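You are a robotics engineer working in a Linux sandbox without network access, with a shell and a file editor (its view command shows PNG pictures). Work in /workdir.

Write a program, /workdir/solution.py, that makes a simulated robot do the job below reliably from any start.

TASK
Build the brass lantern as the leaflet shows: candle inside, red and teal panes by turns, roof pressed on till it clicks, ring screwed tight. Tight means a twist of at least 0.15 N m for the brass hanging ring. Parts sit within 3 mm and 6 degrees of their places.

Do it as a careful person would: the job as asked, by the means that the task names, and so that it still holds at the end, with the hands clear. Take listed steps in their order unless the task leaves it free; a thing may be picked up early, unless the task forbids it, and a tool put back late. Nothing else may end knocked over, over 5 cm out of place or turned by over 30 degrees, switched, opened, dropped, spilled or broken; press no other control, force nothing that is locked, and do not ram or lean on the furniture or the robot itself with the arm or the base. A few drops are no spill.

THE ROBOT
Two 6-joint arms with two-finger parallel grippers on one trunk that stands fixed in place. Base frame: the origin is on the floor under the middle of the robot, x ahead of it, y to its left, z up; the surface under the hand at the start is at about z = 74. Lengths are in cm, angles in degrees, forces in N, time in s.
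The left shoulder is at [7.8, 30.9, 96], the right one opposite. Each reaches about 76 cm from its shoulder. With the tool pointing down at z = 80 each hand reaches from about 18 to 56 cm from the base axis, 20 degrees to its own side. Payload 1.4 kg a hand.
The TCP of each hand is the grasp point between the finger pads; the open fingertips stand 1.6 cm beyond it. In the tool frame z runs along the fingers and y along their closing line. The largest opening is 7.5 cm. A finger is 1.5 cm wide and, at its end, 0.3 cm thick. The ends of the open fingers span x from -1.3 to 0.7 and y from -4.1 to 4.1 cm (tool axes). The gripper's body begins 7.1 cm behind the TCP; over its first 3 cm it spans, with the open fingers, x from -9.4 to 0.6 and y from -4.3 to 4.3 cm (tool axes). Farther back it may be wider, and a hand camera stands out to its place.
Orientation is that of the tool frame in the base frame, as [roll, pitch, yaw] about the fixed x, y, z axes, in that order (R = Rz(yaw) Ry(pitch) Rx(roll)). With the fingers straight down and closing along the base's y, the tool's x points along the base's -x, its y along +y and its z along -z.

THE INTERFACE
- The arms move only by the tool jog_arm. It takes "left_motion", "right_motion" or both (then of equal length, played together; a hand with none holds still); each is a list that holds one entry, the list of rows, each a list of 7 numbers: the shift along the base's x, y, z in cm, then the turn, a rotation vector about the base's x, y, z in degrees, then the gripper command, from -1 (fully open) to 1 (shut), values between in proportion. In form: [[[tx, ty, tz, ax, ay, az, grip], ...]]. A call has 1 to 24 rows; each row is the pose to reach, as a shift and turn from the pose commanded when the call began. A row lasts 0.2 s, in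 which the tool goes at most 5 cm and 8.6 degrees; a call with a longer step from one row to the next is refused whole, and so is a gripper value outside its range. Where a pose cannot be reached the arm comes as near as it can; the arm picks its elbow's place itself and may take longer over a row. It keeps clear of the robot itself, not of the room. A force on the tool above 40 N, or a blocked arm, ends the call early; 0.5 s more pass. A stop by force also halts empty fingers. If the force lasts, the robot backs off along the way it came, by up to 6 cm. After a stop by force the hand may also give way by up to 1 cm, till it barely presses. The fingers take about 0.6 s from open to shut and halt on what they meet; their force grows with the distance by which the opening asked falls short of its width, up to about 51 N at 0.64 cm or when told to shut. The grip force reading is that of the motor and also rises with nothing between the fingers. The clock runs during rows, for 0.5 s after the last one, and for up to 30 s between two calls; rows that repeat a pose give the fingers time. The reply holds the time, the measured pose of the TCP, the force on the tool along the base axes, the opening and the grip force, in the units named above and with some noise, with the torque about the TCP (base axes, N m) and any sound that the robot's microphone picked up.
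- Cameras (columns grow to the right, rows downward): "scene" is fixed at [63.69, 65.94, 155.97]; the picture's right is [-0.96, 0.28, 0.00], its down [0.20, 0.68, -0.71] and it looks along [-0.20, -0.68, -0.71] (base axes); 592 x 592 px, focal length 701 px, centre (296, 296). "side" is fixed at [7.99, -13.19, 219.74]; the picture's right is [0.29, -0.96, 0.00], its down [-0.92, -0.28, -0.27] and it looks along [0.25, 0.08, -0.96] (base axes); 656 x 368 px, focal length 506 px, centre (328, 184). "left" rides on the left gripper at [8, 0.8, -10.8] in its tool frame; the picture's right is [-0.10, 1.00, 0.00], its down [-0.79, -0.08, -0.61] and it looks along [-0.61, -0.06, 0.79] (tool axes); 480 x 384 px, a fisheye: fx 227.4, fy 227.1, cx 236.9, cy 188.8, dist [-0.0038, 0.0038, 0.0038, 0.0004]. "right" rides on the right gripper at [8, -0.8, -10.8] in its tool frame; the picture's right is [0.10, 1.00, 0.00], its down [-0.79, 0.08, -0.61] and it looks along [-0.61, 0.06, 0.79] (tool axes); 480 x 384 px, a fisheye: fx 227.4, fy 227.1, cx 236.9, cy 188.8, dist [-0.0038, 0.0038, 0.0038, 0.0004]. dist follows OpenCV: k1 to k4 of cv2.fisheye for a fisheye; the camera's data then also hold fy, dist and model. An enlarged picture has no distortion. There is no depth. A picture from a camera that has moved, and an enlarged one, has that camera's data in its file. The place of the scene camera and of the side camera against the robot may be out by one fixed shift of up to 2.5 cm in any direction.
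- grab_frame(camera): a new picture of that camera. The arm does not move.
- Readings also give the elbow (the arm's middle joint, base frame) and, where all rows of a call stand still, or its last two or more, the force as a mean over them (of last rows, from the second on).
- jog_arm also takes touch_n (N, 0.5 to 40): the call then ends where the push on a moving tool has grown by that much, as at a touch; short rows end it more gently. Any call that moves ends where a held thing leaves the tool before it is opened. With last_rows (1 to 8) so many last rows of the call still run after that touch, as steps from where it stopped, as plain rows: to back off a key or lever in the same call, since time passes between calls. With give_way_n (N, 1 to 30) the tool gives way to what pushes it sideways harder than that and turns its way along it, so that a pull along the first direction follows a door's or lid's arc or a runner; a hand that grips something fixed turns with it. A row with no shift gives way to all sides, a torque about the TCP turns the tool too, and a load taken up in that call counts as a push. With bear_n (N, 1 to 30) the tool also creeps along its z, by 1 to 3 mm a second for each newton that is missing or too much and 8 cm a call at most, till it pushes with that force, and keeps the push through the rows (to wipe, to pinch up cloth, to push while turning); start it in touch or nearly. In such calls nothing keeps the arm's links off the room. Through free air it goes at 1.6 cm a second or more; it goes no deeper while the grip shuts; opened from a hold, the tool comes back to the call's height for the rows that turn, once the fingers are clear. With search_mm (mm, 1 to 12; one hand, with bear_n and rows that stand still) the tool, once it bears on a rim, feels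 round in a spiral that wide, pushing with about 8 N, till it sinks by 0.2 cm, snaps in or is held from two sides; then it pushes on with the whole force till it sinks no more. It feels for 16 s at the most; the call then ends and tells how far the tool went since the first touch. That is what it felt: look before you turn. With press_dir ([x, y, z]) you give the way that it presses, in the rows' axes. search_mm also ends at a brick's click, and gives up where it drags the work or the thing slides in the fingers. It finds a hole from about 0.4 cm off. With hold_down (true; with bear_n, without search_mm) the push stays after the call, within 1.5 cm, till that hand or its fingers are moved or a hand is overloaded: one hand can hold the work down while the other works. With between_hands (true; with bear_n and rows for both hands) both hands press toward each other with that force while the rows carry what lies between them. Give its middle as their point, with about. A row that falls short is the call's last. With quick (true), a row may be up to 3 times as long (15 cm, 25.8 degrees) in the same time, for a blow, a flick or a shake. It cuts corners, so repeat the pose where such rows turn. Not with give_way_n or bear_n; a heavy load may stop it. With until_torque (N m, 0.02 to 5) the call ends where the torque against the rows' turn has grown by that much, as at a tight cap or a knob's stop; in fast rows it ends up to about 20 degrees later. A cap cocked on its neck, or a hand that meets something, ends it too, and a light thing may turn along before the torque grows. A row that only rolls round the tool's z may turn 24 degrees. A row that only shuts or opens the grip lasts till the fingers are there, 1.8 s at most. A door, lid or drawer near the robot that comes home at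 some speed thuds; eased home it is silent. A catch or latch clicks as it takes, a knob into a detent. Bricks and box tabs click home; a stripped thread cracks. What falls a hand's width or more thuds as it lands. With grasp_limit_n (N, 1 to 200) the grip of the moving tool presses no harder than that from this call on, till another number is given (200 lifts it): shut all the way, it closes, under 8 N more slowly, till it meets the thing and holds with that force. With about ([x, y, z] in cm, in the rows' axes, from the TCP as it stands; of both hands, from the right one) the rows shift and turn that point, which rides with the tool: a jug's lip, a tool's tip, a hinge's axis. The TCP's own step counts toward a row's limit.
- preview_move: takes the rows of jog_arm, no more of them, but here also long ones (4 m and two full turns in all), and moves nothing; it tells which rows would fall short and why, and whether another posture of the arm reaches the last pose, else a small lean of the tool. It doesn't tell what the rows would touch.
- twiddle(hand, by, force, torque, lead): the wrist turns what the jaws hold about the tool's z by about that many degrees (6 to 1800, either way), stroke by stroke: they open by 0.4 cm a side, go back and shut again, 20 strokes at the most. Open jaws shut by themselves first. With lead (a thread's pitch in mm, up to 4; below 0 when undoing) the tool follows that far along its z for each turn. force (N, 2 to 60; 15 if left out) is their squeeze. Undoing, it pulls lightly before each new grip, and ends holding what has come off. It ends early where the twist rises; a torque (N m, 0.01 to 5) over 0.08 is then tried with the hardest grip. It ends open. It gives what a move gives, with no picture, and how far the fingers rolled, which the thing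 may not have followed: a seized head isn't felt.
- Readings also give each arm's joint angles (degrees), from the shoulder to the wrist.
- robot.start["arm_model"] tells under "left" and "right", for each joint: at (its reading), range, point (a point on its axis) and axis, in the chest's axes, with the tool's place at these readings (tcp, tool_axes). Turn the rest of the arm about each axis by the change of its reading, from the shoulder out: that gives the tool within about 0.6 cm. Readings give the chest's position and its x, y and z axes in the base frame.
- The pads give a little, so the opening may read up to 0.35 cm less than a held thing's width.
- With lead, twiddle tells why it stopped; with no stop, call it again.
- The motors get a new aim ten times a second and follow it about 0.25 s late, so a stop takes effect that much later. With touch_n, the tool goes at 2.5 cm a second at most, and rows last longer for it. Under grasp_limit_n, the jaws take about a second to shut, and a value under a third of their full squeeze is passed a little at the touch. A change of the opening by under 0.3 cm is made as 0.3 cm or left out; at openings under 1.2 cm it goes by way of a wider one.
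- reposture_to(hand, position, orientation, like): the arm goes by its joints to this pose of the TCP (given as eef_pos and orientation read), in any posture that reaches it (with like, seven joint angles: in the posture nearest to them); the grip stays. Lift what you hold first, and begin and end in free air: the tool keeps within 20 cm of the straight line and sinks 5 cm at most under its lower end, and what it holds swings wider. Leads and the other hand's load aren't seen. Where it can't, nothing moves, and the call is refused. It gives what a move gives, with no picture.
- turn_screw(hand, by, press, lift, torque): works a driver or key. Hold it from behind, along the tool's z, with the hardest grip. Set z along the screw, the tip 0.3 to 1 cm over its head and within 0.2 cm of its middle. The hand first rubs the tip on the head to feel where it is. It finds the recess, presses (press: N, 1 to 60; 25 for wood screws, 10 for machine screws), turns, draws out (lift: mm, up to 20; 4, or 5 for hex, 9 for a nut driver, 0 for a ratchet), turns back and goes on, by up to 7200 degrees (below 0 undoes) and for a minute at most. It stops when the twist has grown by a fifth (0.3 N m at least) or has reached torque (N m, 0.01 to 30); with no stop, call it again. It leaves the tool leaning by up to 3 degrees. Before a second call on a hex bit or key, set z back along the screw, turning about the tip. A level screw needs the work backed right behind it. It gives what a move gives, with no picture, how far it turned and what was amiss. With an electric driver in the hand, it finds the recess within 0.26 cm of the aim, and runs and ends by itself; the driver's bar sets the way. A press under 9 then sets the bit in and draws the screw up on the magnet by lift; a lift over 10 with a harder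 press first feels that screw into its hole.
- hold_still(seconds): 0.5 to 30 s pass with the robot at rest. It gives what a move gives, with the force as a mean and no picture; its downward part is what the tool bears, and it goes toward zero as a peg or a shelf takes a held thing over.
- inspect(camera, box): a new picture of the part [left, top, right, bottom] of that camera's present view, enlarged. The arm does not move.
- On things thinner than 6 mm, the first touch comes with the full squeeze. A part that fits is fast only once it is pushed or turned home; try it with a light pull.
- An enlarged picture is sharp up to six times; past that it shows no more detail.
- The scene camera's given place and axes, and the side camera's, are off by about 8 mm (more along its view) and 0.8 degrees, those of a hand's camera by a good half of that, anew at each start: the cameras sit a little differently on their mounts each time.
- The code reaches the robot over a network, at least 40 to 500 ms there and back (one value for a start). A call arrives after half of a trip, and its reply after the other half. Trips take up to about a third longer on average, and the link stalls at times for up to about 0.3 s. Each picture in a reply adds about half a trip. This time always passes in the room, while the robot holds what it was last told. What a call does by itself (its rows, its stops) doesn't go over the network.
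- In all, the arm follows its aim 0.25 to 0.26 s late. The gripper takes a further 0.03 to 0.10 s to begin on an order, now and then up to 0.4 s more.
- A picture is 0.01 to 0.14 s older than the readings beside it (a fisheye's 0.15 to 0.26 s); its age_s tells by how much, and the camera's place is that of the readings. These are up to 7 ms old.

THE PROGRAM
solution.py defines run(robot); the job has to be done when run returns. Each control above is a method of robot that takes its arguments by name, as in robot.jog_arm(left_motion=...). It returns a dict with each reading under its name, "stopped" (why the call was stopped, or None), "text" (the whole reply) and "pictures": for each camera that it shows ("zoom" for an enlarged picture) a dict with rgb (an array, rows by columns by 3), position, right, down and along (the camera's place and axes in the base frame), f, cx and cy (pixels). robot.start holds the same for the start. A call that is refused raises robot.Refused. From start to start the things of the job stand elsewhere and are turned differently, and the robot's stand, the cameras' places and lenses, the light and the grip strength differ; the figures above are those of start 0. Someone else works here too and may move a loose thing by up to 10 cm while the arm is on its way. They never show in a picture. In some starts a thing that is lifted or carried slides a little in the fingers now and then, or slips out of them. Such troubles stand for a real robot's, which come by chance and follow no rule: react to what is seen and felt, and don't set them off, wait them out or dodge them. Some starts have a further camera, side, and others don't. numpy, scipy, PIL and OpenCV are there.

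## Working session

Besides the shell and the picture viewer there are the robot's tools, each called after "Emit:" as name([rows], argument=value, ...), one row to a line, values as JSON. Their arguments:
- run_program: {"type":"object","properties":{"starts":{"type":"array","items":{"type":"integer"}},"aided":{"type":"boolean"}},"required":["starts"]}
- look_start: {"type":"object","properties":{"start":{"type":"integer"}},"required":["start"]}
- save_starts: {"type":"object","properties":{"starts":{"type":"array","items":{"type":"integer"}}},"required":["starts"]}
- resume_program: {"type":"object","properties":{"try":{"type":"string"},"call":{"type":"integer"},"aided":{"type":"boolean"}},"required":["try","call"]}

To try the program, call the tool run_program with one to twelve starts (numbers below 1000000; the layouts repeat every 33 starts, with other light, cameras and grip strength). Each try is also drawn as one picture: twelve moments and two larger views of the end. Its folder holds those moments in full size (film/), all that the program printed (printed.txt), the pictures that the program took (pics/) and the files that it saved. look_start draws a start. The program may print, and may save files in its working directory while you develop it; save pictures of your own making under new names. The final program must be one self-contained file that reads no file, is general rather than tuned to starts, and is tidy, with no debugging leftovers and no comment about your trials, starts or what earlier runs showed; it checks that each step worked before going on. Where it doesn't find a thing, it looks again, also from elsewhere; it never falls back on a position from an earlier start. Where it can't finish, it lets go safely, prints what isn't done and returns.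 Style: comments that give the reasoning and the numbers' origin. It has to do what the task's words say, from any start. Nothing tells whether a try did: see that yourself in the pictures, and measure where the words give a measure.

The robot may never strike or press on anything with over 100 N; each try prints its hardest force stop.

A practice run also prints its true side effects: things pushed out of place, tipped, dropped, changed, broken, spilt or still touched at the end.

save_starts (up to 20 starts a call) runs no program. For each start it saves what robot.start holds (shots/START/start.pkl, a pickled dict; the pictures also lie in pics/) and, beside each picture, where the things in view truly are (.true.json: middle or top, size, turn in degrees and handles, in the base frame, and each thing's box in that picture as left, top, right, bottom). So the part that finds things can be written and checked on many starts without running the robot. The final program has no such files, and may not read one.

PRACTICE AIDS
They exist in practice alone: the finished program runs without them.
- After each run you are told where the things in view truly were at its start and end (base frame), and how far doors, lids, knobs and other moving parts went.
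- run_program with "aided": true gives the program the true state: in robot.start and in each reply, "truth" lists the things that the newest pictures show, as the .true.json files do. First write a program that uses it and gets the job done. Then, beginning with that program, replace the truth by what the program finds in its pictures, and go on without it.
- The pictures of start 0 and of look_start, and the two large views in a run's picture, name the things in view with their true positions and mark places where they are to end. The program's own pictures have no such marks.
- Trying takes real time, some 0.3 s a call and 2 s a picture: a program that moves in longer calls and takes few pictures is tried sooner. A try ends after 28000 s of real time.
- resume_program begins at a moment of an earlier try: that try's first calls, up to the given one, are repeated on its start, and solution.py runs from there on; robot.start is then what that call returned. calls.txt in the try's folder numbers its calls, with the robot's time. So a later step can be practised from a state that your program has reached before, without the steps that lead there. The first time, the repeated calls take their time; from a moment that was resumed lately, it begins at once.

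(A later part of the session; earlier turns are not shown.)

```bash
cd /workdir && cat src/8_rescue.py
```

```text
# ------------------------------------------------------------------------------------- picking up and setting down

LYING = {"roof": 124, "ring": 102}  # lean of a part that lies on its side, where its shape doesn't make that 90
# For a part that has fallen: its holds, each with whether it is on the upended part, the range of tilts in which
# the hand clears the part itself, and the greatest tilt with which it can still be put in its seat (-1: none).
PANE_RESCUE = [("fallen pane", False, -140, 140, 58), ("fallen pane", True, -140, 140, -1)]
RESCUE = {"red pane": PANE_RESCUE, "teal pane": PANE_RESCUE,
          "candle": [("candle", False, -140, 140, 40)],
          "roof": [("roof", False, -64, 104, 60), ("stud", False, -88, 120, -1)],
          "bead": [("bead", False, -140, 140, 72), ("bead", True, -140, 140, 72)],
          "ring": [("ring", False, -140, 140, 72)]}


def attitudes(name):
    """All turns of a part about its middle, some 17 degrees apart; its axis follows a golden-angle spiral."""
    angles = [(137.5 * k, np.degrees(np.arccos(1 - (k + 0.5) / 75)), turn)
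              for k in range(150) for turn in range(0, PERIOD[name] or 1, 20)]
    centred = pose(-SHAPES[name].middle())
    return [pose(R=R) @ centred for R in Rotation.from_euler("ZYZ", angles, degrees=True).as_matrix()]


def raised(T, height):
    """The tool moved up, square to its closing line, so that neither finger comes nearer to what lies between them."""
    return pose(height * unit([0, 0, 1] - T[2, 1] * T[:3, 1])) @ T


class Handler(Planner):
    """Takes parts up, also those that have fallen, and sets them down."""

    def note_astray(self, step, P):
        """The step's part is no longer where it waited, but at about P."""
        if step.astray is None and "pane" in step.name:
            self.contents["rack"].pop(0)
        self.survey.current.pop(step.name, None)
        step.astray = apply(P, SHAPES[step.name].middle())

    def note_fallen(self, step, P):
        self.note_astray(step, P)
        self.litter = apply(P, SHAPES[step.name].outermost())

    def note_placed(self, step):
        self.contents["frame"].append((step.name, step.seat))
        step.placed, self.litter = True, []

    def take(self, step, arm, how, P, G, spread, shallow=False):
        """Grips the part at about P and lifts it. For a shallow grip the fingertips first feel for what it lies on."""
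        arm.open_to(how.opening)
        self.travel(arm, raised(P @ G, how.approach))
        P = self.spot(arm.hand, step.name, P, spread, 1.5)
        if P is None:
            raise Trouble("the %s isn't where it was" % step.name)
        arm.descend(P @ G, 0.15)
        if shallow:
            arm.glide(P @ G, lead=arm.lag() + arm.yields([0, 0, -2.5]), rows=3)
        arm.shut(how.force)
        dbg('shut', arm.opening, offset(P @ G, arm.tool()))
        if not arm.holds(how.widths):
            raise Trouble("the %s wasn't gripped" % step.name)
        T = inv(arm.tool()) @ P
        arm.load = SimpleNamespace(name=step.name, T=T, how=how, pinch=apply(T, [0, 0, how.height]), firm=True)
        self.note_astray(step, P)
        self.litter = []
        arm.glide(up(4) @ arm.tool(), 0.6)

    def check_load(self, arm):
        """Measures how the load now sits in the fingers. Only a pane is still safe after sliding by a centimetre."""
        load = arm.load
        P = self.spot(arm.hand, load.name, arm.tool() @ load.T, [0.5, 0.5, 0.5, 5, 5, 5], 1.5)
        if P is None and arm.opening > 0.1:
            P = self.make_out(arm.hand, load.name, [apply(arm.tool() @ load.T, SHAPES[load.name].middle())])
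        if P is not None:
            load.T = inv(arm.tool()) @ P
        slid = norm(apply(load.T, [0, 0, load.how.height]) - load.pinch)
        load.firm = arm.holds(load.how.widths) and (slid < 1.0 or "pane" in load.name)
        if P is None or not load.firm:
            raise Trouble("the %s has slipped" % load.name)

    # ---- parts that have fallen

    def blot(self, view, name):
        """Takes the known things of the part's colour out of a view, so that none of them passes for it."""
        keep, T = np.ones(view.rgb.shape[:2], np.uint8), inv(self.survey.camera_of(view))
        for part, P in self.things():
            if HUE.get(part) == HUE.get(name):
                for triangle in view.pixels(apply(T @ P, SHAPES[part].triangles)):
                    cv2.fillConvexPoly(keep, np.rint(np.clip(triangle, -9999, 9999)).astype(np.int32), 0)
        view.paints *= cv2.erode(keep, np.ones((3, 3)))[..., None]

    def make_out(self, camera, name, points, guesses=()):
        """The pose of a part that lies anyhow with its middle near one of points, or about as guessed. Else None."""
        shape = SHAPES[name]
        view = self.zoom(camera, np.repeat(points, 4, 0), 1.3 * shape.radius() + 1)
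        if view is None:
            return None
        self.mask(view, name)
        if not self.loaded():
            self.blot(view, name)
        C = self.survey.camera_of(view)
        slid = sorted((view.slide(shape, inv(C) @ pose(p) @ T, 110, 10) for p in points for T in attitudes(name)),
                      key=lambda option: -option[0])
        spread = [2, 2, 2, 20, 20, 20 if PERIOD[name] else 0.1]
        count = 24 if PERIOD[name] else 150  # a round part's outline says little about its attitude
        fits = [view.refine(shape, T, spread, (12, 9, 6, 4, 3, 2, 1.4, 1, 0.7)) for _, T in slid[:count]]
        fits += [view.fit(shape, [inv(C) @ P], np.divide(spread, 3), 1.5) for P in guesses]

        def sunk(fit):
            return max(0, TABLE - apply(C @ fit.T, shape.corners())[:, 2].min())

        def merit(fit):
            """Less if it reaches into the table, or if so little shows that any one corner or edge would do."""
            edge_on = "pane" in name and abs(unit(fit.T[:3, 3]) @ fit.T[:3, 0]) < 0.22
            return (fit.score - 3 * sunk(fit) / norm(fit.T[:3, 3]) - 0.3 * edge_on
                    - 0.2 * (1 - fit.visible) - 2 * max(0, 0.4 - fit.visible))

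        best = max(fits, key=merit)
        dbg('   make_out', camera, name, np.sort([merit(f) for f in fits])[::-1][:8], best.quality, best.visible, sunk(best), apply(C @ best.T, shape.middle()), lean_of(C @ best.T), _draw(view, shape, best) and '')
        T = max(best.T, best.T @ shape.upended(), key=view.arch_strength) if "pane" in name else best.T
        return up(sunk(best)) @ C @ T if merit(best) > GOOD_FIT + 0.05 else None

    def scan(self, step, arm):
        """Looks for a fallen part with every camera. Gives the camera that made it out and its pose, or two Nones."""
        name, spots = step.name, []
        size, height = SHAPES[name].radius(), {"roof": 4, "candle": 2.2}.get(name, 1)
        look = HUE.get(name, BRASS), arc(0.38 * size, height, 160, 9), arc(1.2 * size + 1, height, 165)
        for camera in self.pictures:
            view = self.wide(camera)
            self.mask(view, name)
            self.blot(view, name)
            C = self.survey.camera_of(view)
            for score, xy in likely_places(view, C, name, look):
                low = np.r_[xy, TABLE + height]
                high = low + (C[:3, 3] - low) * 5 / (C[2, 3] - low[2])  # it may lean on something
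                doubt = norm(xy - step.astray[:2]) / 25 - score - 0.5 * (camera == arm.hand)
                spots.append((doubt, camera, [low, high], []))
        F = self.place("frame")
        aside = apply(inv(F), step.astray) * [1, 1, 0]
        if norm(aside) < 10:  # it may be inside the frame or on the posts, in its seat or leaning on the candle
            points = apply(F, [3.5 * unit(aside) + [0, 0, 6.5], aside / 3 + [0, 0, max(POST_TOP, step.seat[2, 3]) + 1]])
            leaning = [F @ step.seat @ pose([-1.3, 0, 0], rot([0, -18, 0]))] * ("pane" in name)
            spots.append((-np.inf, arm.hand, points, [F @ step.seat @ up(0.3), *leaning]))
        for _, camera, points, guesses in sorted(spots, key=lambda spot: spot[0])[:6]:
            P = self.make_out(camera, name, points, guesses)
            if P is not None:
                return camera, P
        return None, None

    def seek(self, step):
        """The pose of a fallen part, from a hand's camera near by. Looks from ever other sides."""
        for distance, turn in ((28, 0), (27, 35), (27, -35), (40, 0), (40, 50), (40, -50), (30, 0)):
            arm = min(self.arms.values(), key=lambda arm: norm(step.astray - shoulder(arm.hand)))
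            self.park(self.other(arm), turn / 2)
            arm.open_to(7.5)
            aim = np.minimum(step.astray, [np.inf, np.inf, TABLE + 6])
            T = self.vantage(arm, aim, distance, turn, 12)
            if T is not None:
                self.reach(arm, T)
            camera, P = self.scan(step, arm)
            if P is not None:
                self.note_fallen(step, P)
                if distance >= 30 or camera == arm.hand and norm((step.astray - aim)[:2]) < 12:
                    return P
        raise Trouble("the %s has fallen and is nowhere to be seen" % step.name)

    def bulk_clearance(self, arm, T, opening):
        """The gap between a hand at T, fingers aside, and the table or the things that stand on it."""
        balls = hand_balls(opening)
        return least_gap(arm.with_motor(balls[balls[:, 2] < -5], [T]), self.obstacles(without=["litter"]))

    def finger_lift(self, T, how, point):
        """How much higher than T the fingers must stay, as they shut on point, to clear all else. None if too much."""
        ends = np.concatenate([fingers_shape(width).ends for width in (how.opening + 0.3, max(how.widths))])
        edges = np.linspace(ends[:, 0], ends[:, 1], 5).reshape(-1, 3)
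        eye = point + [0, 0, 200]  # what can't be seen from far above is in or under something
        solid = np.concatenate([SHAPES[part].at(P).triangles for part, P in self.things()]) - eye
        for lift in np.linspace(0, max(0, point[2] - apply(T, edges)[:, 2].min() - 0.05), 4):
            points = apply(raised(T, lift), edges)
            if points[:, 2].min() > TABLE - 0.1 and not hidden(points - eye, solid).any():
                return lift
        return None

    def rescue_grips(self, step, P):
        """All grips within reach on a part at P. Those that can take it straight to its seat cost least."""
        name = step.name
        for arm, (key, upended, least, most, fitting) in itertools.product(self.arms.values(), RESCUE[name]):
            how, flip = HOLD[key], SHAPES[name].upended() if upended else np.eye(4)
            for turn, tilt in itertools.product(range(0, 360, how.period), range(least, most + 1, 4)):
                odd = turn % (PERIOD[name] or 1)
                Q, G = P @ flip @ spin(turn - odd), spin(odd) @ grip(key, tilt)
                T = Q @ G
                room = lean_of(T) > 115 and abs(T[2, 1]) < 0.75 and arm.room(T, raised(T, how.approach))
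                if room < 0.3:
                    continue
                there = self.seat_room(arm, step, self.place("frame"), tilt) if 0 <= tilt <= fitting else None
                direct = there is not None and (there > 0.5 or name not in ("bead", "ring"))
                cost = abs(tilt - 30) / 20 + np.clip(5 - 2 * there, 0, 4) if direct else 12 + abs(tilt) / 15
                swing, roll = np.abs(arm.joints(T)[4:] - [90, 0])
                cost += 6 * abs(T[2, 1]) + 3 * max(0, 2 - room) + swing / 60 + roll / 120 + 2 * (fitting < 0)
                cost += 8 * sum(norm(offset(failed, T)[3:]) < 14 for failed in step.failed_grips)
                yield SimpleNamespace(cost=cost, arm=arm, how=how, P=Q, T=T, direct=direct)

    def choose_rescue(self, step, P):
        """The best of those grips for which hand and fingers have room, or None."""
        best = None
        for option in sorted(self.rescue_grips(step, P), key=lambda option: option.cost):
            if best and option.cost > best.cost:
                break
            gap = self.bulk_clearance(option.arm, option.T, option.how.opening)
            if gap < -0.8:
                continue
            option.lift = self.finger_lift(option.T, option.how, apply(option.P, [0, 0, option.how.height]))
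            if option.lift is not None and gap + option.lift > 0.2:
                option.cost += 2 * option.lift + 2 * max(0, 2 - gap - option.lift)
                option.cost += 5 * self.trespass(option.arm, option.T)
                best = option if not best or option.cost < best.cost else best
        return best

    def helpful_shifts(self, step, P):
        """Shifts over free table, shortest first, after which a part at P could be gripped."""
        shape, things = SHAPES[step.name], self.obstacles(without=["litter"])[1:]
        points = np.r_[shape.outermost(), shape.ends.mean(1)[::len(shape.ends) // 40 + 1]]
        balls = np.c_[points, np.zeros(len(points))]

        def gap(shift):
            return least_gap(balls_at(balls, [pose(k * shift) @ P for k in np.linspace(0.1, 1, 10)]), things)

        def off_table(shift):
            return (self.table @ [*(step.astray + shift)[:2], 1]).max()

        for graze, length, angle in itertools.product((0.1, 1.8), (4, 8, 13, 19), range(0, 360, 20)):
            shift = rot([0, 0, angle])[:, 0] * length
            if gap(shift) > min(0.4, gap(0 * shift)) - graze and off_table(shift) < max(-2, off_table(0 * shift)):
                if all(self.choose_rescue(step, pose(k * shift) @ P) for k in (1, 0.75)):  # it may lag behind
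                    yield shift

    def choose_drag(self, step, P):
        """Arm, tool pose and shift. A pane is drawn by fingertips pressed on it, all else is pushed from behind."""
        corners = apply(P, SHAPES[step.name].corners()) - step.astray
        for shift in self.helpful_shifts(step, P):
            tips = [step.astray + unit(shift) * ((corners @ unit(shift)).min() - 3)]
            if "pane" in step.name:
                tips = apply(P, lattice([0], [0], [PANE_HEIGHT / 2, 2, PANE_HEIGHT - 2])) + [0, 0, 0.15]
            else:
                shift = shift + 3 * unit(shift)
            for tip, turn, tilt, arm in itertools.product(tips, (0, -25, 25, -50, 50), (15, 0, 30, 45),
                                                          self.arms.values()):
                T = tool_at(tip + [0, 0, 0.2], bearing(tip - shoulder(arm.hand)) + turn, tilt) @ up(-1.4)
                way = [pose(k * shift) @ T for k in np.linspace(0, 1, 7)]
                if arm.room(up(5) @ T, *way) > 0.5 and min(self.grip_clearance(W, 2.5, "litter") for W in way) > 0.4:
                    return arm, T, shift
        raise Trouble("the %s lies where it can't be gripped" % step.name)

    def drag(self, step, P):
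        arm, T, shift = self.choose_drag(step, P)
        dbg('drag', arm.hand, T[:3, 3], 180 - lean_of(T), shift)
        self.park(self.other(arm), -20)
        arm.open_to(2.5)
        self.travel(arm, self.above(arm, T))
        arm.descend(T, 0.3)
        push, friction = [0, 0, -6 * ("pane" in step.name)], 4 * unit(shift)
        arm.glide(T, lead=arm.yields(push), rows=3)
        arm.glide(pose(shift) @ T, 0.6, arm.yields(push + friction, arm.joints(pose(shift) @ T)))
        self.note_fallen(step, pose(shift) @ P)
        self.withdraw(arm)

    def rescue(self, step):
        """Gets a fallen part into a hand, setting it down on the way until a grip will do for its seat."""
        for _ in range(5):
            P = self.seek(step)
            seat = self.place("frame") @ step.seat
            if norm(step.astray - apply(seat, SHAPES[step.name].middle())) < 0.4 and abs(P[2, 2]) > 0.998:
                return self.note_placed(step)
            way = self.choose_rescue(step, P)
            if not way:
                self.drag(step, P)
                continue
            dbg('rescue', way.arm.hand, way.cost, way.direct, way.lift, 180 - lean_of(inv(way.P) @ way.T), way.arm.joints(way.T))
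            self.park(self.other(way.arm), -20)
            step.failed_grips.append(way.T)  # until it has worked
            self.take(step, way.arm, way.how, way.P, inv(way.P) @ raised(way.T, way.lift),
                      [0.6, 0.6, 0.6, 3, 3, 3], way.lift > 0)
            step.failed_grips.pop()
            if way.direct:
                return self.check_load(way.arm)
            self.set_down(step, way.arm)
        raise Trouble("the %s can't be got into a grip that suits its seat" % step.name)

    def resting_places(self, arm):
        """Poses on free table for the load, best first.

        Upright is best, and all but a pane right themselves from 30 degrees. Otherwise it should lie across the
        arm's heading at middle reach, where the wrist tilts farthest for the next grip.
        """
        name, G = arm.load.name, inv(arm.load.T)
        shape, things = SHAPES[name], self.obstacles()[1:]
        here = apply(arm.tool() @ arm.load.T, shape.middle())[:2]
        spots = np.r_[[here], lattice(np.arange(24, 66, 2.5), np.arange(-55, 56, 2.5), [0])[:, :2]]
        inside = -(spots @ self.table[:, :2].T + self.table[:, 2]).max(1)
        gaps = (norm(things[:, :2] - spots[:, None], axis=2) - things[:, 2]).min(1) - min(shape.radius(), 7.9)
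        off_reach = np.abs(norm(spots - shoulder(arm.hand)[:2], axis=1) - 37)
        costs = norm(spots - here, axis=1) / 8 + np.maximum(0, 5 - inside) / 2 + np.maximum(0, 6 - gaps) / 3
        leans = {} if "pane" in name else {0: 0, 11: 3, 22: 7}
        leans[LYING.get(name, 90)] = 20
        free = np.flatnonzero((inside > 0.8) & (gaps > 0.8))
        options = [(costs[i] + cost + (off_reach[i] / 2 + abs(abs(turn) - 90) / 8 if lean > 45 else abs(turn) / 60),
                    i, turn, side * lean)
                   for i in free for turn in range(-120, 121, 15)
                   for lean, cost in leans.items() for side in (-1, 1)[not lean:]]
        low = np.r_[shape.corners(), apply(G, fingers_shape(arm.opening).corners())]

        def resting(i, turn, R):
            P = spin(bearing(spots[i] - shoulder(arm.hand)[:2]) + turn) @ pose(R=R) @ pose(-shape.middle())
            return pose([*spots[i], TABLE - apply(P, low)[:, 2].min()]) @ P

        for _, i, turn, lean in sorted(options):
            yield resting(i, turn, rot([0, lean, 0]) @ rot([0, 0, -heading_of(G)]))
        for i in sorted(free, key=lambda i: costs[i]):  # failing all that, as it hangs from an upright tool
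            yield resting(i, 0, (tool_at([0, 0, 0], 0, 10) @ arm.load.T)[:3, :3])

    def choose_rest(self, arm):
        def feasible(T):
            return (arm.room(T, up(5) @ T) > 0.8 and self.bulk_clearance(arm, up(1) @ T, 7) > 1.1
                    and not self.trespass(arm, T))

        def promising(P):
            """A lying part is next taken with the fingers slanting from its top end, as far as the table allows."""
            point = apply(P, [0, 0, arm.load.how.height])
            T = tool_at(np.maximum(point, [-np.inf, -np.inf, TABLE + 1.5]), bearing(P[:3, 2]), -35)
            return lean_of(P) < 45 or feasible(T) and self.finger_lift(T, arm.load.how, point) is not None

        places = []
        for P in self.resting_places(arm):
            if feasible(P @ inv(arm.load.T)):
                if promising(P):
                    return P
                places.append(P)
        if not places:
            raise Trouble("there is no room to set the %s down" % arm.load.name)
        return places[0]

    def set_down(self, step, arm):
        P, G = self.choose_rest(arm), inv(arm.load.T)
        dbg('set_down', P[:3, 3], lean_of(P), arm.joints(P @ G))
        self.travel(arm, up(3) @ P @ G)
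        arm.glide(up(-0.3) @ P @ G, 0.4)
        arm.let_go(2.0)
        self.note_fallen(step, P)
        arm.glide(up(3) @ P @ G, 0.7)
        self.withdraw(arm)
```

```bash
cd /workdir && cat src/9_job.py
```

```text
# ---------------------------------------------------------------------------------------------------- assembly

TIGHT = 0.25  # N m beyond what a loose ring reads: the 0.15 asked, and a margin for the reading's error


class Job(Handler):
    """Fetches the parts and puts them in."""

    ring_yaw = 0.0  # how the ring was last left turned on the stud

    def post(self, arm, step):
        """Posts the free hand beside the frame, out of the other's way, to watch the part go in."""
        target = apply(self.place("frame"), [0, 0, step.seat[2, 3] + step.depth])
        T = self.vantage(arm, target, 39, 48 * SIDE[arm.hand], 45)
        if T is not None and norm(T[:3, 3] - arm.tool()[:3, 3]) > 3:
            self.reach(arm, T)

    def fetch(self, step):
        arm, P, G = self.choose_grip(step)
        dbg('grip', arm.hand, 180 - lean_of(G), wrap(yaw_of(P) - arm.heading_to(P)))
        if step.name == "ring":  # it may be gripped across its loop
            P, G = self.place("ring"), inv(self.place("ring")) @ P @ G
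        if arm.hand == step.hand:
            self.post(self.other(arm), step)
        else:
            self.park(self.other(arm), -50)
        self.take(step, arm, HOLD[step.name], P, G, [0.8, 0.8, 0.2, 0.6, 0.6, 4])
        self.check_load(arm)
        return arm

    def gauge(self, arm):
        """Where the frame is for this arm, from both hands' pictures of it together with the load."""
        self.check_load(arm)
        F, held = self.place("frame"), arm.tool() @ arm.load.T
        guess = inv(F) @ held
        points = apply(held, SHAPES[arm.load.name].corners())
        info, pull, found = np.diag(1 / np.square([0.3, 0.3, 0.3, 0.5, 0.5, 0.5])), np.zeros(6), False
        for camera in SIDE:
            view = self.zoom(camera, np.r_[points, points - [0, 0, 5]], 2.0)
            part = view and self.locate(view, arm.load.name, held, [0.3, 0.3, 0.3, 0.6, 0.6, 0.6], 1.0)
            frame = part and self.locate(view, "frame", F, [0.4, 0.4, 0.2, 0.3, 0.3, 2], 1.0)
            if frame:
                seen = inv(frame.T) @ part.T
                weight = inv(inv(part.info) + carried(seen) @ inv(frame.info) @ carried(seen).T + SCATTER / 4)
                dbg('  gauge', camera, offset(guess, seen), np.sqrt(np.diag(inv(weight)))[:3])
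                info, pull, found = info + weight, pull + weight @ offset(guess, seen), True
        if not found:
            raise Trouble("the frame isn't where it was")
        return held @ inv(nudge(guess, np.linalg.solve(info, pull)))

    def hover(self, arm, step, P, tip=(0, 0, 0)):
        """Brings the load to P in the frame, its point tip to a millimetre. Gives the frame's pose for this arm."""
        self.travel(arm, self.place("frame") @ up(1.4) @ P @ inv(arm.load.T))
        self.post(self.other(arm), step)
        # Distance from the hand's camera is known least well, so a second entry aims a little short, a third long.
        # A pane that touches down slides forward as the soft wrist yields, which helps only on the groove's near lip.
        aim = (0, -0.11, 0.12)[step.entries % 3] - 0.07 * ("pane" in step.name)
        F = pose(aim * rot([0, 0, heading_of(arm.tool())])[:, 0]) @ self.gauge(arm)
        step.entries += 1
        T = F @ P @ inv(arm.load.T)
        if self.hands_apart(arm, [T, up(-step.depth) @ T]) < 3:
            self.park(self.other(arm))
        arm.ease_down(T, apply(arm.load.T, tip))
        dbg(' hover', offset(F @ P, arm.tool() @ arm.load.T), 'room', arm.room(T), 'lag', arm.lag())
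        return F

    def lower(self, arm, seat, height, speed, slack):
        """Lowers the load to height over its seat. It is caught on something if it stays more than slack above."""
        def miss():
            return (arm.tool() @ arm.load.T - up(height) @ seat)[:3, 3]

        arm.glide(up(height) @ seat @ inv(arm.load.T), speed)
        dbg(' lower', height, miss(), arm.force)
        # The joints' friction alone can hold it up by half a centimetre. It is centred before it is pushed on.
        for push in (0, 0, 0.5, 0.5):
            if miss()[2] > slack and (push or norm(miss()[:2]) > 0.16):
                arm.follow([pose([*np.clip(-miss()[:2], -0.25, 0.25), -push]) @ arm.tool()] * 2, arm.lag())
                dbg(' lower', height, miss(), arm.force, push)
        if miss()[2] > slack:
            raise Trouble("the %s caught on its way in" % arm.load.name)

    def put_candle(self, arm, step, seat):
        seat = self.hover(arm, step, up(step.depth + 0.5) @ seat) @ seat
        self.lower(arm, seat, 1.6, 0.7, 1.0)
        arm.settle(up(1.5) @ seat @ inv(arm.load.T), 0.12, arm.load.T[:3, 3])
        self.lower(arm, seat, -0.2, 0.3, 0.6)  # the cup's rim would stop it 0.9 cm up
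        arm.let_go(0.8)

    def put_pane(self, arm, step, seat):
        """Its width has under a millimetre of play, so one corner goes in first and feels for the groove's floor."""
        def cornerwise(side, roll, aside, sunk):
            corner = pose([0, side * PANE_WIDTH / 2, 0])
            return seat @ corner @ pose([0, side * aside, step.depth - sunk], rot([-side * roll, 0, 0])) @ inv(corner)

        def check_corners(F, sides):
            """A corner that has gone down beside its post is 0.65 cm or more off the middle of the groove."""
            corners = apply(inv(F @ seat) @ arm.tool() @ arm.load.T, lattice([0], sides, [0]) * PANE_WIDTH / 2)
            dbg(' corners', corners[:, 0])
            if np.abs(corners[:, 0]).max() > 0.38:
                raise Trouble("the %s missed its groove" % step.name)

        side = max((-1, 1), key=lambda s: arm.room(self.place("frame") @ cornerwise(s, 14, 0, -1.8) @ inv(arm.load.T)))
        F = self.hover(arm, step, cornerwise(side, 14, -0.25, -0.4), [0, side * PANE_WIDTH / 2, 0])
        G = inv(arm.load.T)
        self.lower(arm, F @ cornerwise(side, 14, -0.25, 0.75), 0, 0.3, 0.4)
        check_corners(F, [side])
        righting = ((14, 0, 0.75), (14, 0.2, 0.75), (11, 0.25, 0.8), (8, 0.3, 0.85), (5, 0.3, 0.95), (2, 0.25, 1.1),
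                    (0, 0.1, 1.4))
        arm.follow([F @ cornerwise(side, *stage) @ G for stage in righting], arm.lag())
        self.lower(arm, F @ seat, step.depth - 2, 0.3, 0.9)
        F = self.gauge(arm)
        check_corners(F, [-1, 1])
        G = inv(arm.load.T)
        # Fingers and camera stop just over the posts, and the grooves guide the pane the rest of the way.
        height = PANE_HEIGHT - apply(G, fingers_shape(arm.opening).corners())[:, 2].min() + 0.45
        camera = hand_balls(0)[:2]
        while height < 7 and least_gap(balls_at(camera, [up(height) @ F @ seat @ G]), self.obstacles()) < 0.5:
            height += 0.3
        self.lower(arm, F @ seat, height, 0.6, 1.0)
        arm.let_go(1.0)

    def put_roof(self, arm, step, seat):
        seat = self.hover(arm, step, up(step.depth + 0.4) @ seat) @ seat
        self.lower(arm, seat, -0.2, 0.3, 0.65)
        rest = offset(self.gauge(arm) @ step.seat, arm.tool() @ arm.load.T)
        dbg(' rest', rest[:3], lean_of(arm.tool() @ arm.load.T))
        if rest[2] > 0.45 or lean_of(arm.tool() @ arm.load.T) > 2.5:  # it rests on its catches 0.15 cm up
            raise Trouble("the roof sits on a post")
        arm.let_go(2.0)

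    def put_bead(self, arm, step, seat):
        seat = self.hover(arm, step, up(step.depth + 0.35) @ seat) @ seat
        self.lower(arm, seat, step.depth - 1.2, 0.25, 0.7)
        self.lower(arm, seat, 0.3, 0.3, 0.7)
        arm.let_go(1.5)

    def put_ring(self, arm, step, seat):
        """It sinks 0.35 cm over the stud before the thread begins; a first short turn makes that take."""
        seat = self.hover(arm, step, up(step.depth + 0.35) @ seat @ spin(20)) @ seat
        self.lower(arm, seat @ spin(20), -0.2, 0.2, 0.8)
        rest = offset(self.gauge(arm) @ step.seat, arm.tool() @ arm.load.T)
        dbg(' rest', rest[:3], lean_of(arm.tool() @ arm.load.T))
        if rest[2] > 0.58 or norm(rest[:2]) > 0.2:
            raise Trouble("the ring missed the stud")
        arm.twist((arm.tool() @ arm.load.T)[:3, 3], -45, 2)
        self.ring_yaw = yaw_of(arm.tool() @ arm.load.T)
        arm.let_go(6.5 - arm.opening)

    def press_roof(self):
        """Grips the neck anew, with the tool as upright as will reach, and presses harder until the roof snaps in."""
        options = [(tilt + 12 * (arm.hand == "left"), arm, P, grip("roof", tilt))
                   for arm in self.arms.values() for tilt in range(10, 46, 3)
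                   for P in facing(arm, self.place("frame") @ up(ROOF_SEAT + 0.1), 60)
                   if arm.room(P @ grip("roof", tilt)) > 1.5 and arm.room(up(2) @ P @ grip("roof", tilt)) > 0.4]
        if not options:
            raise Trouble("the roof can't be pressed on where the frame stands")
        _, arm, P, G = min(options, key=lambda option: option[0])
        dbg('press', arm.hand, 180 - lean_of(G))
        self.straddle(arm, "roof", P, G)
        P = self.spot(arm.hand, "roof", P, [0.4, 0.4, 0.3, 0.5, 0.5, 2], 1.0)
        if P is None:
            raise Trouble("the roof isn't on the frame")
        arm.settle(P @ G, 0.17)
        arm.shut(200)
        if not arm.holds(HOLD["roof"].widths):
            raise Trouble("the roof's neck wasn't gripped")
        T, arm.heard = arm.tool(), ""
        for force in (12, 20, 24, 28, 32, 36):  # push fits need up to 24 N, and the joints' friction takes some
            arm.glide(T, lead=arm.yields([0, 0, -force]), rows=4)
            dbg(' press', force, offset(T, arm.tool()), arm.force)
            if "snap" in arm.heard or "click" in arm.heard:
                arm.glide(T, lead=0.0, rows=4)
                return arm.let_go(2.5)
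        raise Trouble("the roof didn't click")

    def straddle(self, arm, name, P, G):
        """Brings the open fingers round a part on the lantern's axis, for grip G in its pose P."""
        if norm(offset(arm.tool(), P @ G)[:3]) > 2:
            self.post(self.other(arm), self.todo[0])
            arm.open_to(6.5)
            # Upright, the tool can't rise far enough to come down over the top.
            rise = up(HOLD[name].approach)
            above = [rise @ facing(arm, P, 15)[0] @ grip(name, tilt) for tilt in range(30, 70, 5)]
            above = next((T for T in above if arm.room(T) > 0.8), above[-1])
            self.travel(arm, above)
            self.confirm_place("frame", self.other(arm))
            arm.descend(inv(rise) @ above, 0.5)
        arm.glide(P @ G, 1.8, 0.0)

    def choose_stroke(self, P):
        """The arm and grip that turn a ring at P farthest, and how far they get to either side of the arm's heading."""
        options = []
        for arm, tilt in itertools.product(self.arms.values(), range(25, 66, 5)):
            ahead, G = pose(P[:3, 3]) @ spin(arm.heading_to(P)), grip("ring", tilt)
            within = itertools.takewhile(lambda a: arm.room(ahead @ spin(a) @ G, ahead @ spin(-a) @ G) > 1.3,
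                                         range(0, 73, 2))
            span = max(within, default=0) - 8  # tightening may need a little more
            options.append((span - tilt / 5 - 8 * (norm(offset(arm.tool(), P @ G)[:3]) > 2), arm, G, span))
        return max(options, key=lambda option: option[0])[1:]

    def screw_ring(self):
        """Turns the ring home, half a turn a grip.

        The loop is gripped flat, since an edgewise grip slips before the ring is tight. The wrist manages some 130
        degrees; the fingers turn the ring on by the rest as they shut on it.
        """
        P = self.place("frame") @ up(RING_SEAT + 0.2)
        arm, G, span = self.choose_stroke(P)
        heading, loose = arm.heading_to(P), [0.1]  # loose: the torques read while the ring runs freely
        dbg('screw', arm.hand, 180 - lean_of(G), span)
        self.park(self.other(arm), -30)

        def start():
            return min(span, wrap(self.ring_yaw - heading + span - 110, 180) + 110 - span)

        for _ in range(14):  # the thread has three turns
            angle = start()
            self.straddle(arm, "ring", pose(P[:3, 3]) @ spin(heading + angle), G)
            P = self.spot_ring(arm, P)
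            if abs(start() - angle) > 12:
                continue
            arm.settle(pose(P[:3, 3]) @ spin(heading + angle) @ G, 0.17)
            arm.shut(40)
            dbg('stroke', angle, wrap(self.ring_yaw - heading - angle, 180), arm.opening, arm.torque, arm.force)
            if arm.opening < 0.3:  # its wire is 0.7 cm thick
                raise Trouble("the ring's loop wasn't gripped")
            tight = self.stroke(arm, P[:3, 3], angle + span, loose)
            self.ring_yaw = heading_of(arm.tool())
            arm.let_go(6)
            if tight:
                return
        raise Trouble("the ring doesn't get tight")

    def spot_ring(self, arm, P):
        """The pose of the ring near P. If it isn't turned as it was left, all turns are tried."""
        guess = pose(P[:3, 3]) @ spin(self.ring_yaw)
        for turns in ((0,), range(0, 180, 15)):
            seen = self.spot(arm.hand, "ring", guess, [0.4, 0.4, 0.3, 0.5, 0.5, 5], 1.0, turns)
            if seen is not None:
                self.ring_yaw = yaw_of(seen)
                return seen
        raise Trouble("the ring isn't on the stud")

    def stroke(self, arm, axis, angle, loose):
        """Turns the gripped ring clockwise by angle, unless it gets tight before. Says whether it did.

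        The torque is only steady at rest. Between readings the lantern turns along on the table long before the
        thread could strip.
        """
        legs = int(angle / 35) + 1
        for leg in range(legs + 1):
            friction = np.clip(np.median(loose), 0.03, 0.1)
            if leg:
                arm.twist(axis, -angle / legs, 1.5)
                loose.append(arm.torque[2])
                dbg(' loose', arm.torque, arm.force)
            if arm.torque[2] > friction + 0.1:
                return self.tighten(arm, axis, friction)
        return False

    def tighten(self, arm, axis, friction):
        """Small slow steps tell a seated ring from noise. A growing push keeps the lantern from turning along."""
        T = arm.tool()
        for k in range(1, 7):
            arm.glide(pose(axis) @ spin(-1.4 * k) @ pose(-axis) @ T, lead=arm.yields([0, 0, -1.5 * k]), rows=3)
            dbg(' tighten', k, arm.torque, arm.force, arm.opening, wrap(heading_of(arm.tool()) - heading_of(T)), friction)
            if arm.torque[2] - friction > TIGHT:
                return True
        return False

    def insert(self, step):
        if step.name not in ("bead", "ring"):  # under the roof the posts can't be gripped
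            self.arrange()
        arm = self.loaded() or self.fetch(step)
        F, G = self.place("frame"), inv(arm.load.T)

        def ease(seat):
            T = F @ up(step.depth + 2) @ seat @ G
            return min(2.5, arm.room(T)) - abs(wrap(heading_of(T) - arm.heading_to(T))) / 100

        seat = max((step.seat @ spin(a) for a in range(0, 360, step.period)), key=ease)
        getattr(self, "put_" + step.name.split()[-1])(arm, step, seat)
        self.note_placed(step)

    def sees_seated(self, camera, step):
        """Whether a camera sees the part within 3 mm of its seat, judged against the frame in the same picture."""
        F = self.place("frame")
        turns, play = (range(0, 180, 15), 8) if step.name == "ring" else ((0,), 0.5)
        points = np.r_[apply(F, SHAPES["frame"].corners()), apply(F @ step.seat, SHAPES[step.name].corners())]
        view = self.zoom(camera, points, 1.0)
        frame = view and self.locate(view, "frame", F, [0.4, 0.4, 0.2, 0.3, 0.3, 2], 1.0)
        seat = frame and self.survey.camera_of(view) @ frame.T @ step.seat
        part = frame and self.locate(view, step.name, seat, [0.12, 0.12, 0.3, 0.5, 0.5, play], 0.5, turns)
        return part and norm(offset(frame.T @ step.seat, part.T)[:3]) < 0.3

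    def is_seated(self, step):
        """Looks from where the cameras are, then with each hand from near by."""
        for arm in self.arms.values():
            self.withdraw(arm)
        watcher = max(self.arms.values(), key=lambda arm: norm(offset(self.place("frame"), arm.tool())[:2]))
        self.confirm_place("frame", watcher)
        if any(self.sees_seated(camera, step) for camera in self.cameras(watcher)):
            return True
        for arm in (self.other(watcher), watcher):
            self.park(self.other(arm))
            self.visit(arm, "frame", 30)
            if self.sees_seated(arm.hand, step):
                return True
        return False

    def advance(self):
        """Does what is left of the next step."""
        step = self.todo[0]
        if not step.placed and step.astray is not None and not self.loaded():
            self.rescue(step)
        if not step.placed:
            self.insert(step)
        if step.name in ("roof", "ring") and not step.fastened:
            (self.press_roof if step.name == "roof" else self.screw_ring)()
            step.fastened = True
        if not self.is_seated(step):
            raise Trouble("the %s isn't seen in its seat" % step.name)
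        self.todo.pop(0)

    def free_hands(self, keep_load):
        """Lets go of all but a load that is to be kept and is firmly held."""
        for arm in self.arms.values():
            if arm.load:
                arm.note(self.robot.hold_still(seconds=1.0))
                if arm.opening < 0.1:
                    self.note_astray(self.todo[0], arm.tool() @ arm.load.T)
                    arm.load = None
                elif not (keep_load and arm.load.firm and arm.holds(arm.load.how.widths)):
                    with suppress(Trouble):
                        self.check_load(arm)
                    self.set_down(self.todo[0], arm)
            if not arm.load and arm.grip > 0.9:
                arm.let_go(1.5)
            self.withdraw(arm)

    def look_round(self):
        """Checks that everything is where it was, and searches for what isn't."""
        for name in list(self.survey.current):
            was = self.place(name)
            if any(self.sight(camera, name, was) for camera in self.pictures):
                continue
            try:
                self.find(name)
            except Trouble:
                step = next((step for step in self.todo if step.name == name), None)
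                if step:
                    self.note_astray(step, was)
                else:
                    self.survey.put(name, was)
                    if name == "frame":
                        raise

    def recover(self, troubles):
        """Takes stock after a step went wrong. The more often it did, the less is taken for granted."""
        step = self.todo[0]
        self.free_hands(keep_load=troubles != 4)
        for arm in self.arms.values():
            self.park(arm)
        self.look_round()
        if troubles > 1 and step.placed and not self.is_seated(step):
            self.contents["frame"].pop()
            step.placed = step.fastened = False
            self.note_astray(step, self.place("frame") @ step.seat)
        if troubles > 2 and step.astray is None:
            self.note_astray(step, self.source(step))

    def build(self):
        troubles = 0
        while self.todo:
            dbg('=====', self.todo[0].name)
            try:
                if self.table is None:
                    self.take_stock()
                elif troubles:
                    self.recover(troubles)
                self.advance()
                troubles = 0
            except (Trouble, self.robot.Refused) as trouble:
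                dbg('TROUBLE', trouble)
                troubles += 1
                if troubles > 6:
                    raise
                print("Trying again:", trouble)


def run(robot):
    job = Job(robot)
    try:
        job.build()
        print("The lantern is built.")
    except (Trouble, robot.Refused) as trouble:
        print("Giving up:", trouble)
        print("Not done:", ", ".join(step.name for step in job.todo))
        with suppress(Trouble, robot.Refused):
            job.free_hands(keep_load=False)
    for arm in job.arms.values():
        with suppress(Trouble, robot.Refused):
            job.park(arm)
```

```bash
cd /workdir && cat src/6_bench.py
```

```text
# ------------------------------------------------------------------------------------- looking and getting about

GOOD_FIT = 0.55  # a right fit finds 0.7 to 0.9 of its outline, a wrong one up to 0.4


def parking(hand, turn):
    """Drawn back and high, where the hand's camera overlooks its side of the table; turn is toward the middle."""
    heading = SIDE[hand] * turn
    return tool_at(shoulder(hand) + rot([0, 0, heading]) @ [25.5, 0, 9], heading, 22)


class Bench:
    """The two arms, the cameras and what is known about the things on the table."""

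    def __init__(self, robot):
        self.robot = robot
        self.pictures = dict(robot.start["pictures"])
        self.survey = Survey({camera: (inv(read_pose(robot.start, camera)) if camera in SIDE else np.eye(4))
                              @ camera_pose(picture) for camera, picture in self.pictures.items()})
        self.arms = {hand: Arm(robot, hand, self.survey) for hand in SIDE}
        self.white = {camera: table_tint(np.zeros((0, 3))) for camera in self.pictures}
        # What stands in or on a thing, as (name, pose in that thing's frame).
        panes = [(name, pose([x, y, 0.8])) for name, x in (("red pane", -5), ("teal pane", 5)) for y in (-8, 0, 8)]
        self.contents = {"frame": [], "rack": panes}
        self.litter = []  # corners of a part that has fallen
        self.table = None  # lines (outward normal, offset) round what is table for sure
        # Planes round the space known to be free. At first that is the width within which the hands start.
        self.bounds = np.array([[0, side, 0, -50.0] for side in (-1, 1)])

    def other(self, arm):
        return self.arms["left" if arm.hand == "right" else "right"]

    def loaded(self):
        """The arm that holds a part, or None."""
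        return next((arm for arm in self.arms.values() if arm.load), None)

    def place(self, name):
        return self.survey.place(name)

    def shape(self, name):
        """A thing with its contents. The ring is left out, since its turn changes."""
        return sum((SHAPES[part].at(T) for part, T in self.contents.get(name, []) if part != "ring"), SHAPES[name])

    def things(self, without=()):
        """Name and pose of all that stands on the table, and of its contents."""
        return [(part, self.place(name) @ T) for name in self.survey.current if name not in without
                for part, T in [(name, np.eye(4))] + self.contents.get(name, [])]

    # ---- getting about

    def obstacles(self, without=()):
        """Upright cylinders (x, y, radius, top) round all known things."""
        cylinders = [(0, 0, 1000, TABLE)]
        for part, T in self.things(without):
            for x, y, radius, top in BULK[part]:
                p = apply(T, [x, y, top])
                cylinders.append((p[0], p[1], radius, p[2]))
        return np.array(cylinders + [(x, y, 1, z) for x, y, z in self.litter if "litter" not in without])

    def hands_apart(self, arm, poses):
        """The least gap between the hands, beyond the 4 cm or so on which the robot insists."""
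        own, other = balls_at(arm.balls(), poses), balls_at(self.other(arm).balls(), [self.other(arm).tool()])
        return (norm(own[:, None, :3] - other[:, :3], axis=2) - own[:, 3:] - other[:, 3]).min() - 4

    def clearance(self, arm, poses):
        """The least gap between the hand, at any of poses, and the things or the table."""
        return least_gap(arm.with_motor(arm.balls(), poses), self.obstacles())

    def trespass(self, arm, T):
        """How far a hand at T sticks out of the space known to be free."""
        balls = arm.with_motor(hand_balls(7), [T])
        return max(0, (balls[:, :3] @ self.bounds[:, :3].T + self.bounds[:, 3] + balls[:, 3:]).max())

    def grip_clearance(self, T, opening, name):
        """The gap between a hand at T and all things but the one it reaches for."""
        return least_gap(balls_at(hand_balls(opening), [T]), self.obstacles([name])[1:])

    def above(self, arm, T):
        """T raised until hand and load are clear of everything, or as far as the arm reaches."""
        poses = [T, *itertools.takewhile(lambda V: arm.room(V) > 0.2, (up(z) @ T for z in range(1, 14)))]
        return next((V for V in poses if self.clearance(arm, [V]) > 1.5), poses[-1])

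    def withdraw(self, arm):
        T = self.above(arm, arm.tool())
        if T[2, 3] > arm.tool()[2, 3]:
            arm.glide(T, 0.7)

    def reach(self, arm, T):
        """Goes to T, by way of raised and drawn-back poses where the direct way is tight. Says whether it could."""
        def detours(A):
            back = rot([0, 0, arm.heading_to(A)])[:, 0]
            poses = [pose([0, 0, z] - r * back) @ A for r in (0, 7, 15) for z in (0, 5, 11, 18, 26) if r or z]
            return [[]] + [[arm.joints(V)] for V in poses if arm.room(V) > 0.6]

        def length(way):
            return np.abs(np.diff([arm.q, *way], axis=0)[:, :4]).max(1).sum()

        self.withdraw(arm)
        wanted = min(3.0, self.clearance(arm, [arm.tool(), T]) - 0.15)
        apart = min(2.0, self.hands_apart(arm, [arm.tool()]) - 0.3)
        if self.hands_apart(arm, [T]) < apart:
            return False
        ways = [a + b + [arm.joints(T)] for a, b in itertools.product(detours(arm.tool()), detours(T))]
        gaps, previews = {}, 0
        for needed in (wanted, min(1.2, wanted - 0.5), min(0.3, wanted - 1)):
            for i, way in enumerate(sorted(ways, key=length)):
                path = [q for a, b in zip([arm.q, *way], way) for q in np.linspace(a, b, int(max(abs(b - a)) / 3) + 2)]
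                if i not in gaps:
                    poses = [self.survey.tool(arm.hand, q) for q in path]
                    gaps[i] = self.clearance(arm, poses) if self.hands_apart(arm, poses) >= apart else -np.inf
                if gaps[i] >= needed and previews < 8:
                    if arm.can_follow(path):
                        arm.sweep(way)
                        return True
                    gaps[i], previews = -np.inf, previews + 1
        return False

    def travel(self, arm, T):
        """Through free air to T; the other arm makes way if need be."""
        if arm.room(T) < 0:
            raise Trouble("a place is out of the %s arm's reach" % arm.hand)
        other = self.other(arm)
        if not (self.reach(arm, T) or self.reach(other, parking(other.hand, -30)) and self.reach(arm, T)):
            raise Trouble("the %s arm has no clear way" % arm.hand)

    def park(self, arm, turn=0):
        while turn < -25 and self.trespass(arm, parking(arm.hand, turn)):
            turn += 5
        if norm(offset(parking(arm.hand, turn), arm.tool())) > 3:
            self.travel(arm, parking(arm.hand, turn))

    # ---- looking

    def cameras(self, arm):
        """That arm's camera, the other's and the fixed ones."""
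        return sorted(self.pictures, key=lambda camera: (camera != arm.hand, camera not in SIDE))

    def wide(self, camera):
        """A whole picture; the table in it sets the camera's white balance."""
        picture = self.robot.grab_frame(camera=camera)["pictures"][camera]
        view = View(camera, picture, self.white[camera])
        table = lattice(np.arange(36, 66), np.arange(-45, 45), [TABLE])
        pixels = view.pixels(apply(inv(self.survey.camera_of(view)), table))
        x, y = pixels[view.shows(pixels)].astype(int).T
        self.white[camera] = table_tint(cv2.blur(view.rgb, (3, 3))[y, x])
        return View(camera, picture, self.white[camera])

    def zoom(self, camera, points, margin):
        """An enlarged picture of points (base frame) and margin (cm) round them, or None if they are out of view."""
        C = self.survey.camera(camera, self.arms[camera].q if camera in SIDE else None)
        seen = apply(inv(C), points)[:, None] + margin * lattice([-1, 1], [-1, 1], [0])
        box = zoom_box(self.pictures[camera], seen.reshape(-1, 3))
        if box is None:
            return None
        return View(camera, self.robot.inspect(camera=camera, box=box)["pictures"]["zoom"], self.white[camera])

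    def mask(self, view, subject, near=np.inf):
        """Tells the view what may hide the subject, expected near a point: hands, their loads and the larger things."""
        shapes = [SHAPES[part].at(T) for part, T in self.things(without=(subject, "bead"))
                  if part != "ring" and (part != subject or norm(T[:3, 3] - near) > 3)]
        for arm in self.arms.values():
            T = self.survey.tool(arm.hand, self.survey.joints_in(view)) if arm.hand == view.camera else arm.tool()
            shapes.append((fingers_shape(arm.opening - 0.1) + PALM).at(T))
            if arm.load and arm.load.name != subject:
                shapes.append(SHAPES[arm.load.name].at(T @ arm.load.T))
        view.blockers = apply(inv(self.survey.camera_of(view)), np.concatenate([s.triangles for s in shapes]))

    def sight(self, camera, name, guess, lost=False):
        """Looks for a thing at about guess and, if it stands there, records it. Says whether it did."""
        shape = self.shape(name)
        rough = self.survey.count(camera) < (3 if camera in SIDE else 1)
        reach = 4.5 if lost and name == "rack" else 4.0 if rough else 2.5 if lost else 1.0
        view = self.zoom(camera, apply(guess, shape.corners()), reach)
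        if view is None:
            return False
        self.mask(view, name)
        C = self.survey.camera_of(view)
        lean, sink = (4, 1.5) if rough else (0.5, 0.2)
        spread = [1.5, 1.5, sink, lean, lean, 10 if PERIOD[name] else 0.1]
        turns = np.arange(0, 360 if len(self.contents.get(name, [])) > 1 else PERIOD[name] or 1, 10) if lost else [0]
        fit = view.fit(shape, [inv(C) @ guess @ spin(a) for a in turns], spread, reach)
        T = C @ fit.T
        if fit.visible < (0.55 if lost else 0.3):
            return False
        if fit.quality < GOOD_FIT or lean_of(T) > 3 * lean + 1.5 or abs(T[2, 3] - TABLE) > 3 * sink + 0.4:
            return False
        if lost or (not rough and (np.abs(offset(guess, T)[[0, 1, 5]]) > [0.25, 0.25, 1.5]).any()):
            self.survey.put(name, T)
        self.survey.add(view, name, fit)
        return True

    def confirm_place(self, name, arm):
        """Checks, first with that arm's camera, that a thing is still where it was."""
        was = self.place(name)
        seen = any(self.sight(camera, name, was) for camera in self.cameras(arm))
        if not seen or norm(offset(was, self.place(name))[:3]) > 1.5:
            raise Trouble("the %s isn't where it was" % name)

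    def locate(self, view, name, guess, spread, reach, turns=(0,)):
        """Fits a thing that may be reach (cm) from guess; spread is as for refine. None if it isn't there."""
        self.mask(view, name, guess[:3, 3])
        T = inv(self.survey.camera_of(view)) @ guess
        spread = np.array(spread) * [1, 1, 1, 1, 1, 1 if PERIOD[name] else 0.02]
        fit = view.fit(self.shape(name), [T @ spin(a) for a in turns], spread, reach)
        fit.info = fit.info + np.diag(1 / np.square(spread))
        dbg('   locate', view.camera, name, fit.quality, fit.visible, offset(T, fit.T))
        return fit if fit.quality > GOOD_FIT else None

    def spot(self, camera, name, guess, spread, reach, turns=(0,)):
        """Where a camera sees a part that should be near guess, in any pose, or None."""
        view = self.zoom(camera, apply(guess, SHAPES[name].corners()), reach)
        fit = view and self.locate(view, name, guess, spread, reach, turns)
        return fit and self.survey.camera_of(view) @ fit.T

    def find(self, name, views=None):
        """Searches the whole table: with every camera, then again with the free hands turned to other sides."""
        self.survey.current.pop(name, None)
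        for turn in (None, 0, 25, -25, 45):
            if turn is not None:
                views = None
                for arm in self.arms.values():
                    self.park(arm, turn)
            views = views or [self.wide(camera) for camera in self.pictures]
            for view in views:
                self.mask(view, name)
            spots = [(score, view.camera, xy) for view in views
                     for score, xy in likely_places(view, self.survey.camera_of(view), name, ROUGH[name])]
            taken = self.obstacles()[1:]
            spots = [s for s in spots if (norm(taken[:, :2] - s[2], axis=1) > taken[:, 2] - 0.5).all()]
            # A spot on which several cameras agree is no picture in the leaflet and nothing on the floor.
            spots.sort(key=lambda s, every=tuple(spots): -s[0] - sum(o[0] for o in every if norm(o[2] - s[2]) < 4))
            for _, camera, xy in spots[:14]:
                if self.sight(camera, name, standing(*xy), lost=True):
                    return
        raise Trouble("the %s is nowhere to be seen standing on the table" % name)

    def vantage(self, arm, target, distance, turn=0, tilt=25):
        """A clear pose from which the hand's camera sees target just beyond the fingertips, near the one asked."""
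        options = []
        for more_turn, more_tilt, farther in itertools.product((0, -15, 15, -35, 35), (0, -10, 10, 20), (0, 5, 10, 18)):
            T = tool_at([0, 0, 0], bearing(target - shoulder(arm.hand)) + turn + more_turn, tilt + more_tilt)
            sight_line = rot([22, 0, 0])[:, 2] * (distance + farther)
            T[:3, 3] = target - apply(T @ self.survey.mount(arm.hand), sight_line)
            options.append((abs(more_turn) / 15 + abs(more_tilt) / 10 + farther / 5, T))
        for _, T in sorted(options, key=lambda option: option[0]):
            gap = min(self.clearance(arm, [T]), self.hands_apart(arm, [T]))
            if arm.room(T) > 1.5 and gap > 4 and not self.trespass(arm, T):
                return T
        return None

    def visit(self, arm, name, distance=26, turn=0, tilt=25):
        """Goes to look at a thing from near by, and searches for it if it isn't there any more."""
        for _ in range(3):
            T = self.vantage(arm, apply(self.place(name), self.shape(name).middle()), distance, turn, tilt)
            if T is not None:
                self.travel(arm, T)
            if self.sight(arm.hand, name, self.place(name)):
                return
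            self.find(name)
            turn += 20
        raise Trouble("the %s can't be made out from near by" % name)

    def sight_fingers(self, arm):
        """Ties the hand's camera to its fingers."""
        shape = fingers_shape(arm.opening)
        view = self.zoom(arm.hand, apply(arm.tool(), lattice([0], [-4, 0, 4], [-3, 1.5])), 0.8)
        fit = view.refine(shape, inv(self.survey.mount(arm.hand)), [0.5] * 3 + [0.4] * 3, (16, 12, 8, 5, 3, 2, 1, 1))
        if fit.quality > GOOD_FIT:
            self.survey.add(view, None, fit)

    def take_stock(self):
        """Finds the kit, and calibrates each arm by looking at the frame from five quite different postures."""
        for arm in self.arms.values():
            self.park(arm)
        views = [self.wide(camera) for camera in self.pictures]
        self.find("frame", views)
        for camera in list(self.pictures):
            self.sight(camera, "frame", self.place("frame"))
            if camera not in SIDE and not self.survey.count(camera):
                del self.pictures[camera]  # it can't be tied to the arms, and would mislead
        for name in ("roof", "rack", "candle"):
            self.find(name, [view for view in views if view.camera in self.pictures])
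        for arm in self.arms.values():
            arm.open_to(5.5)
            self.sight_fingers(arm)
            arm.open_to(7.5)
            for distance, turn, tilt in ((36, 0, 25), (30, -45, 12), (29, 0, 0), (30, 45, 12), (30, 20, 36)):
                self.visit(arm, "frame", distance, turn * SIDE[arm.hand], tilt)
            self.park(arm)
        views = [self.wide(camera) for camera in self.pictures]
        for name in ("bead", "ring"):
            self.find(name, views)
        self.stake_out()

    def stake_out(self):
        """There is table between the things and, as the robot stands square to it, up to the nearest one.

        A wall may be a hand's width beside them, and the leaflet leans back just behind them.
        """
        feet = np.concatenate([apply(T, SHAPES[name].corners())[:, :2] for name, T in self.things()])
        self.table = ConvexHull(np.r_[feet, np.minimum(feet, [feet[:, 0].min() + 1.5, np.inf])]).equations
        sides = [[0, side, 0, -max(50, (side * feet[:, 1]).max() + 10)] for side in (-1, 1)]
        behind = [[x, y, -0.5, d - 3 + 0.5 * TABLE] for x, y, d in self.table if x > 0.8]
        self.bounds = np.array(sides + behind)
```

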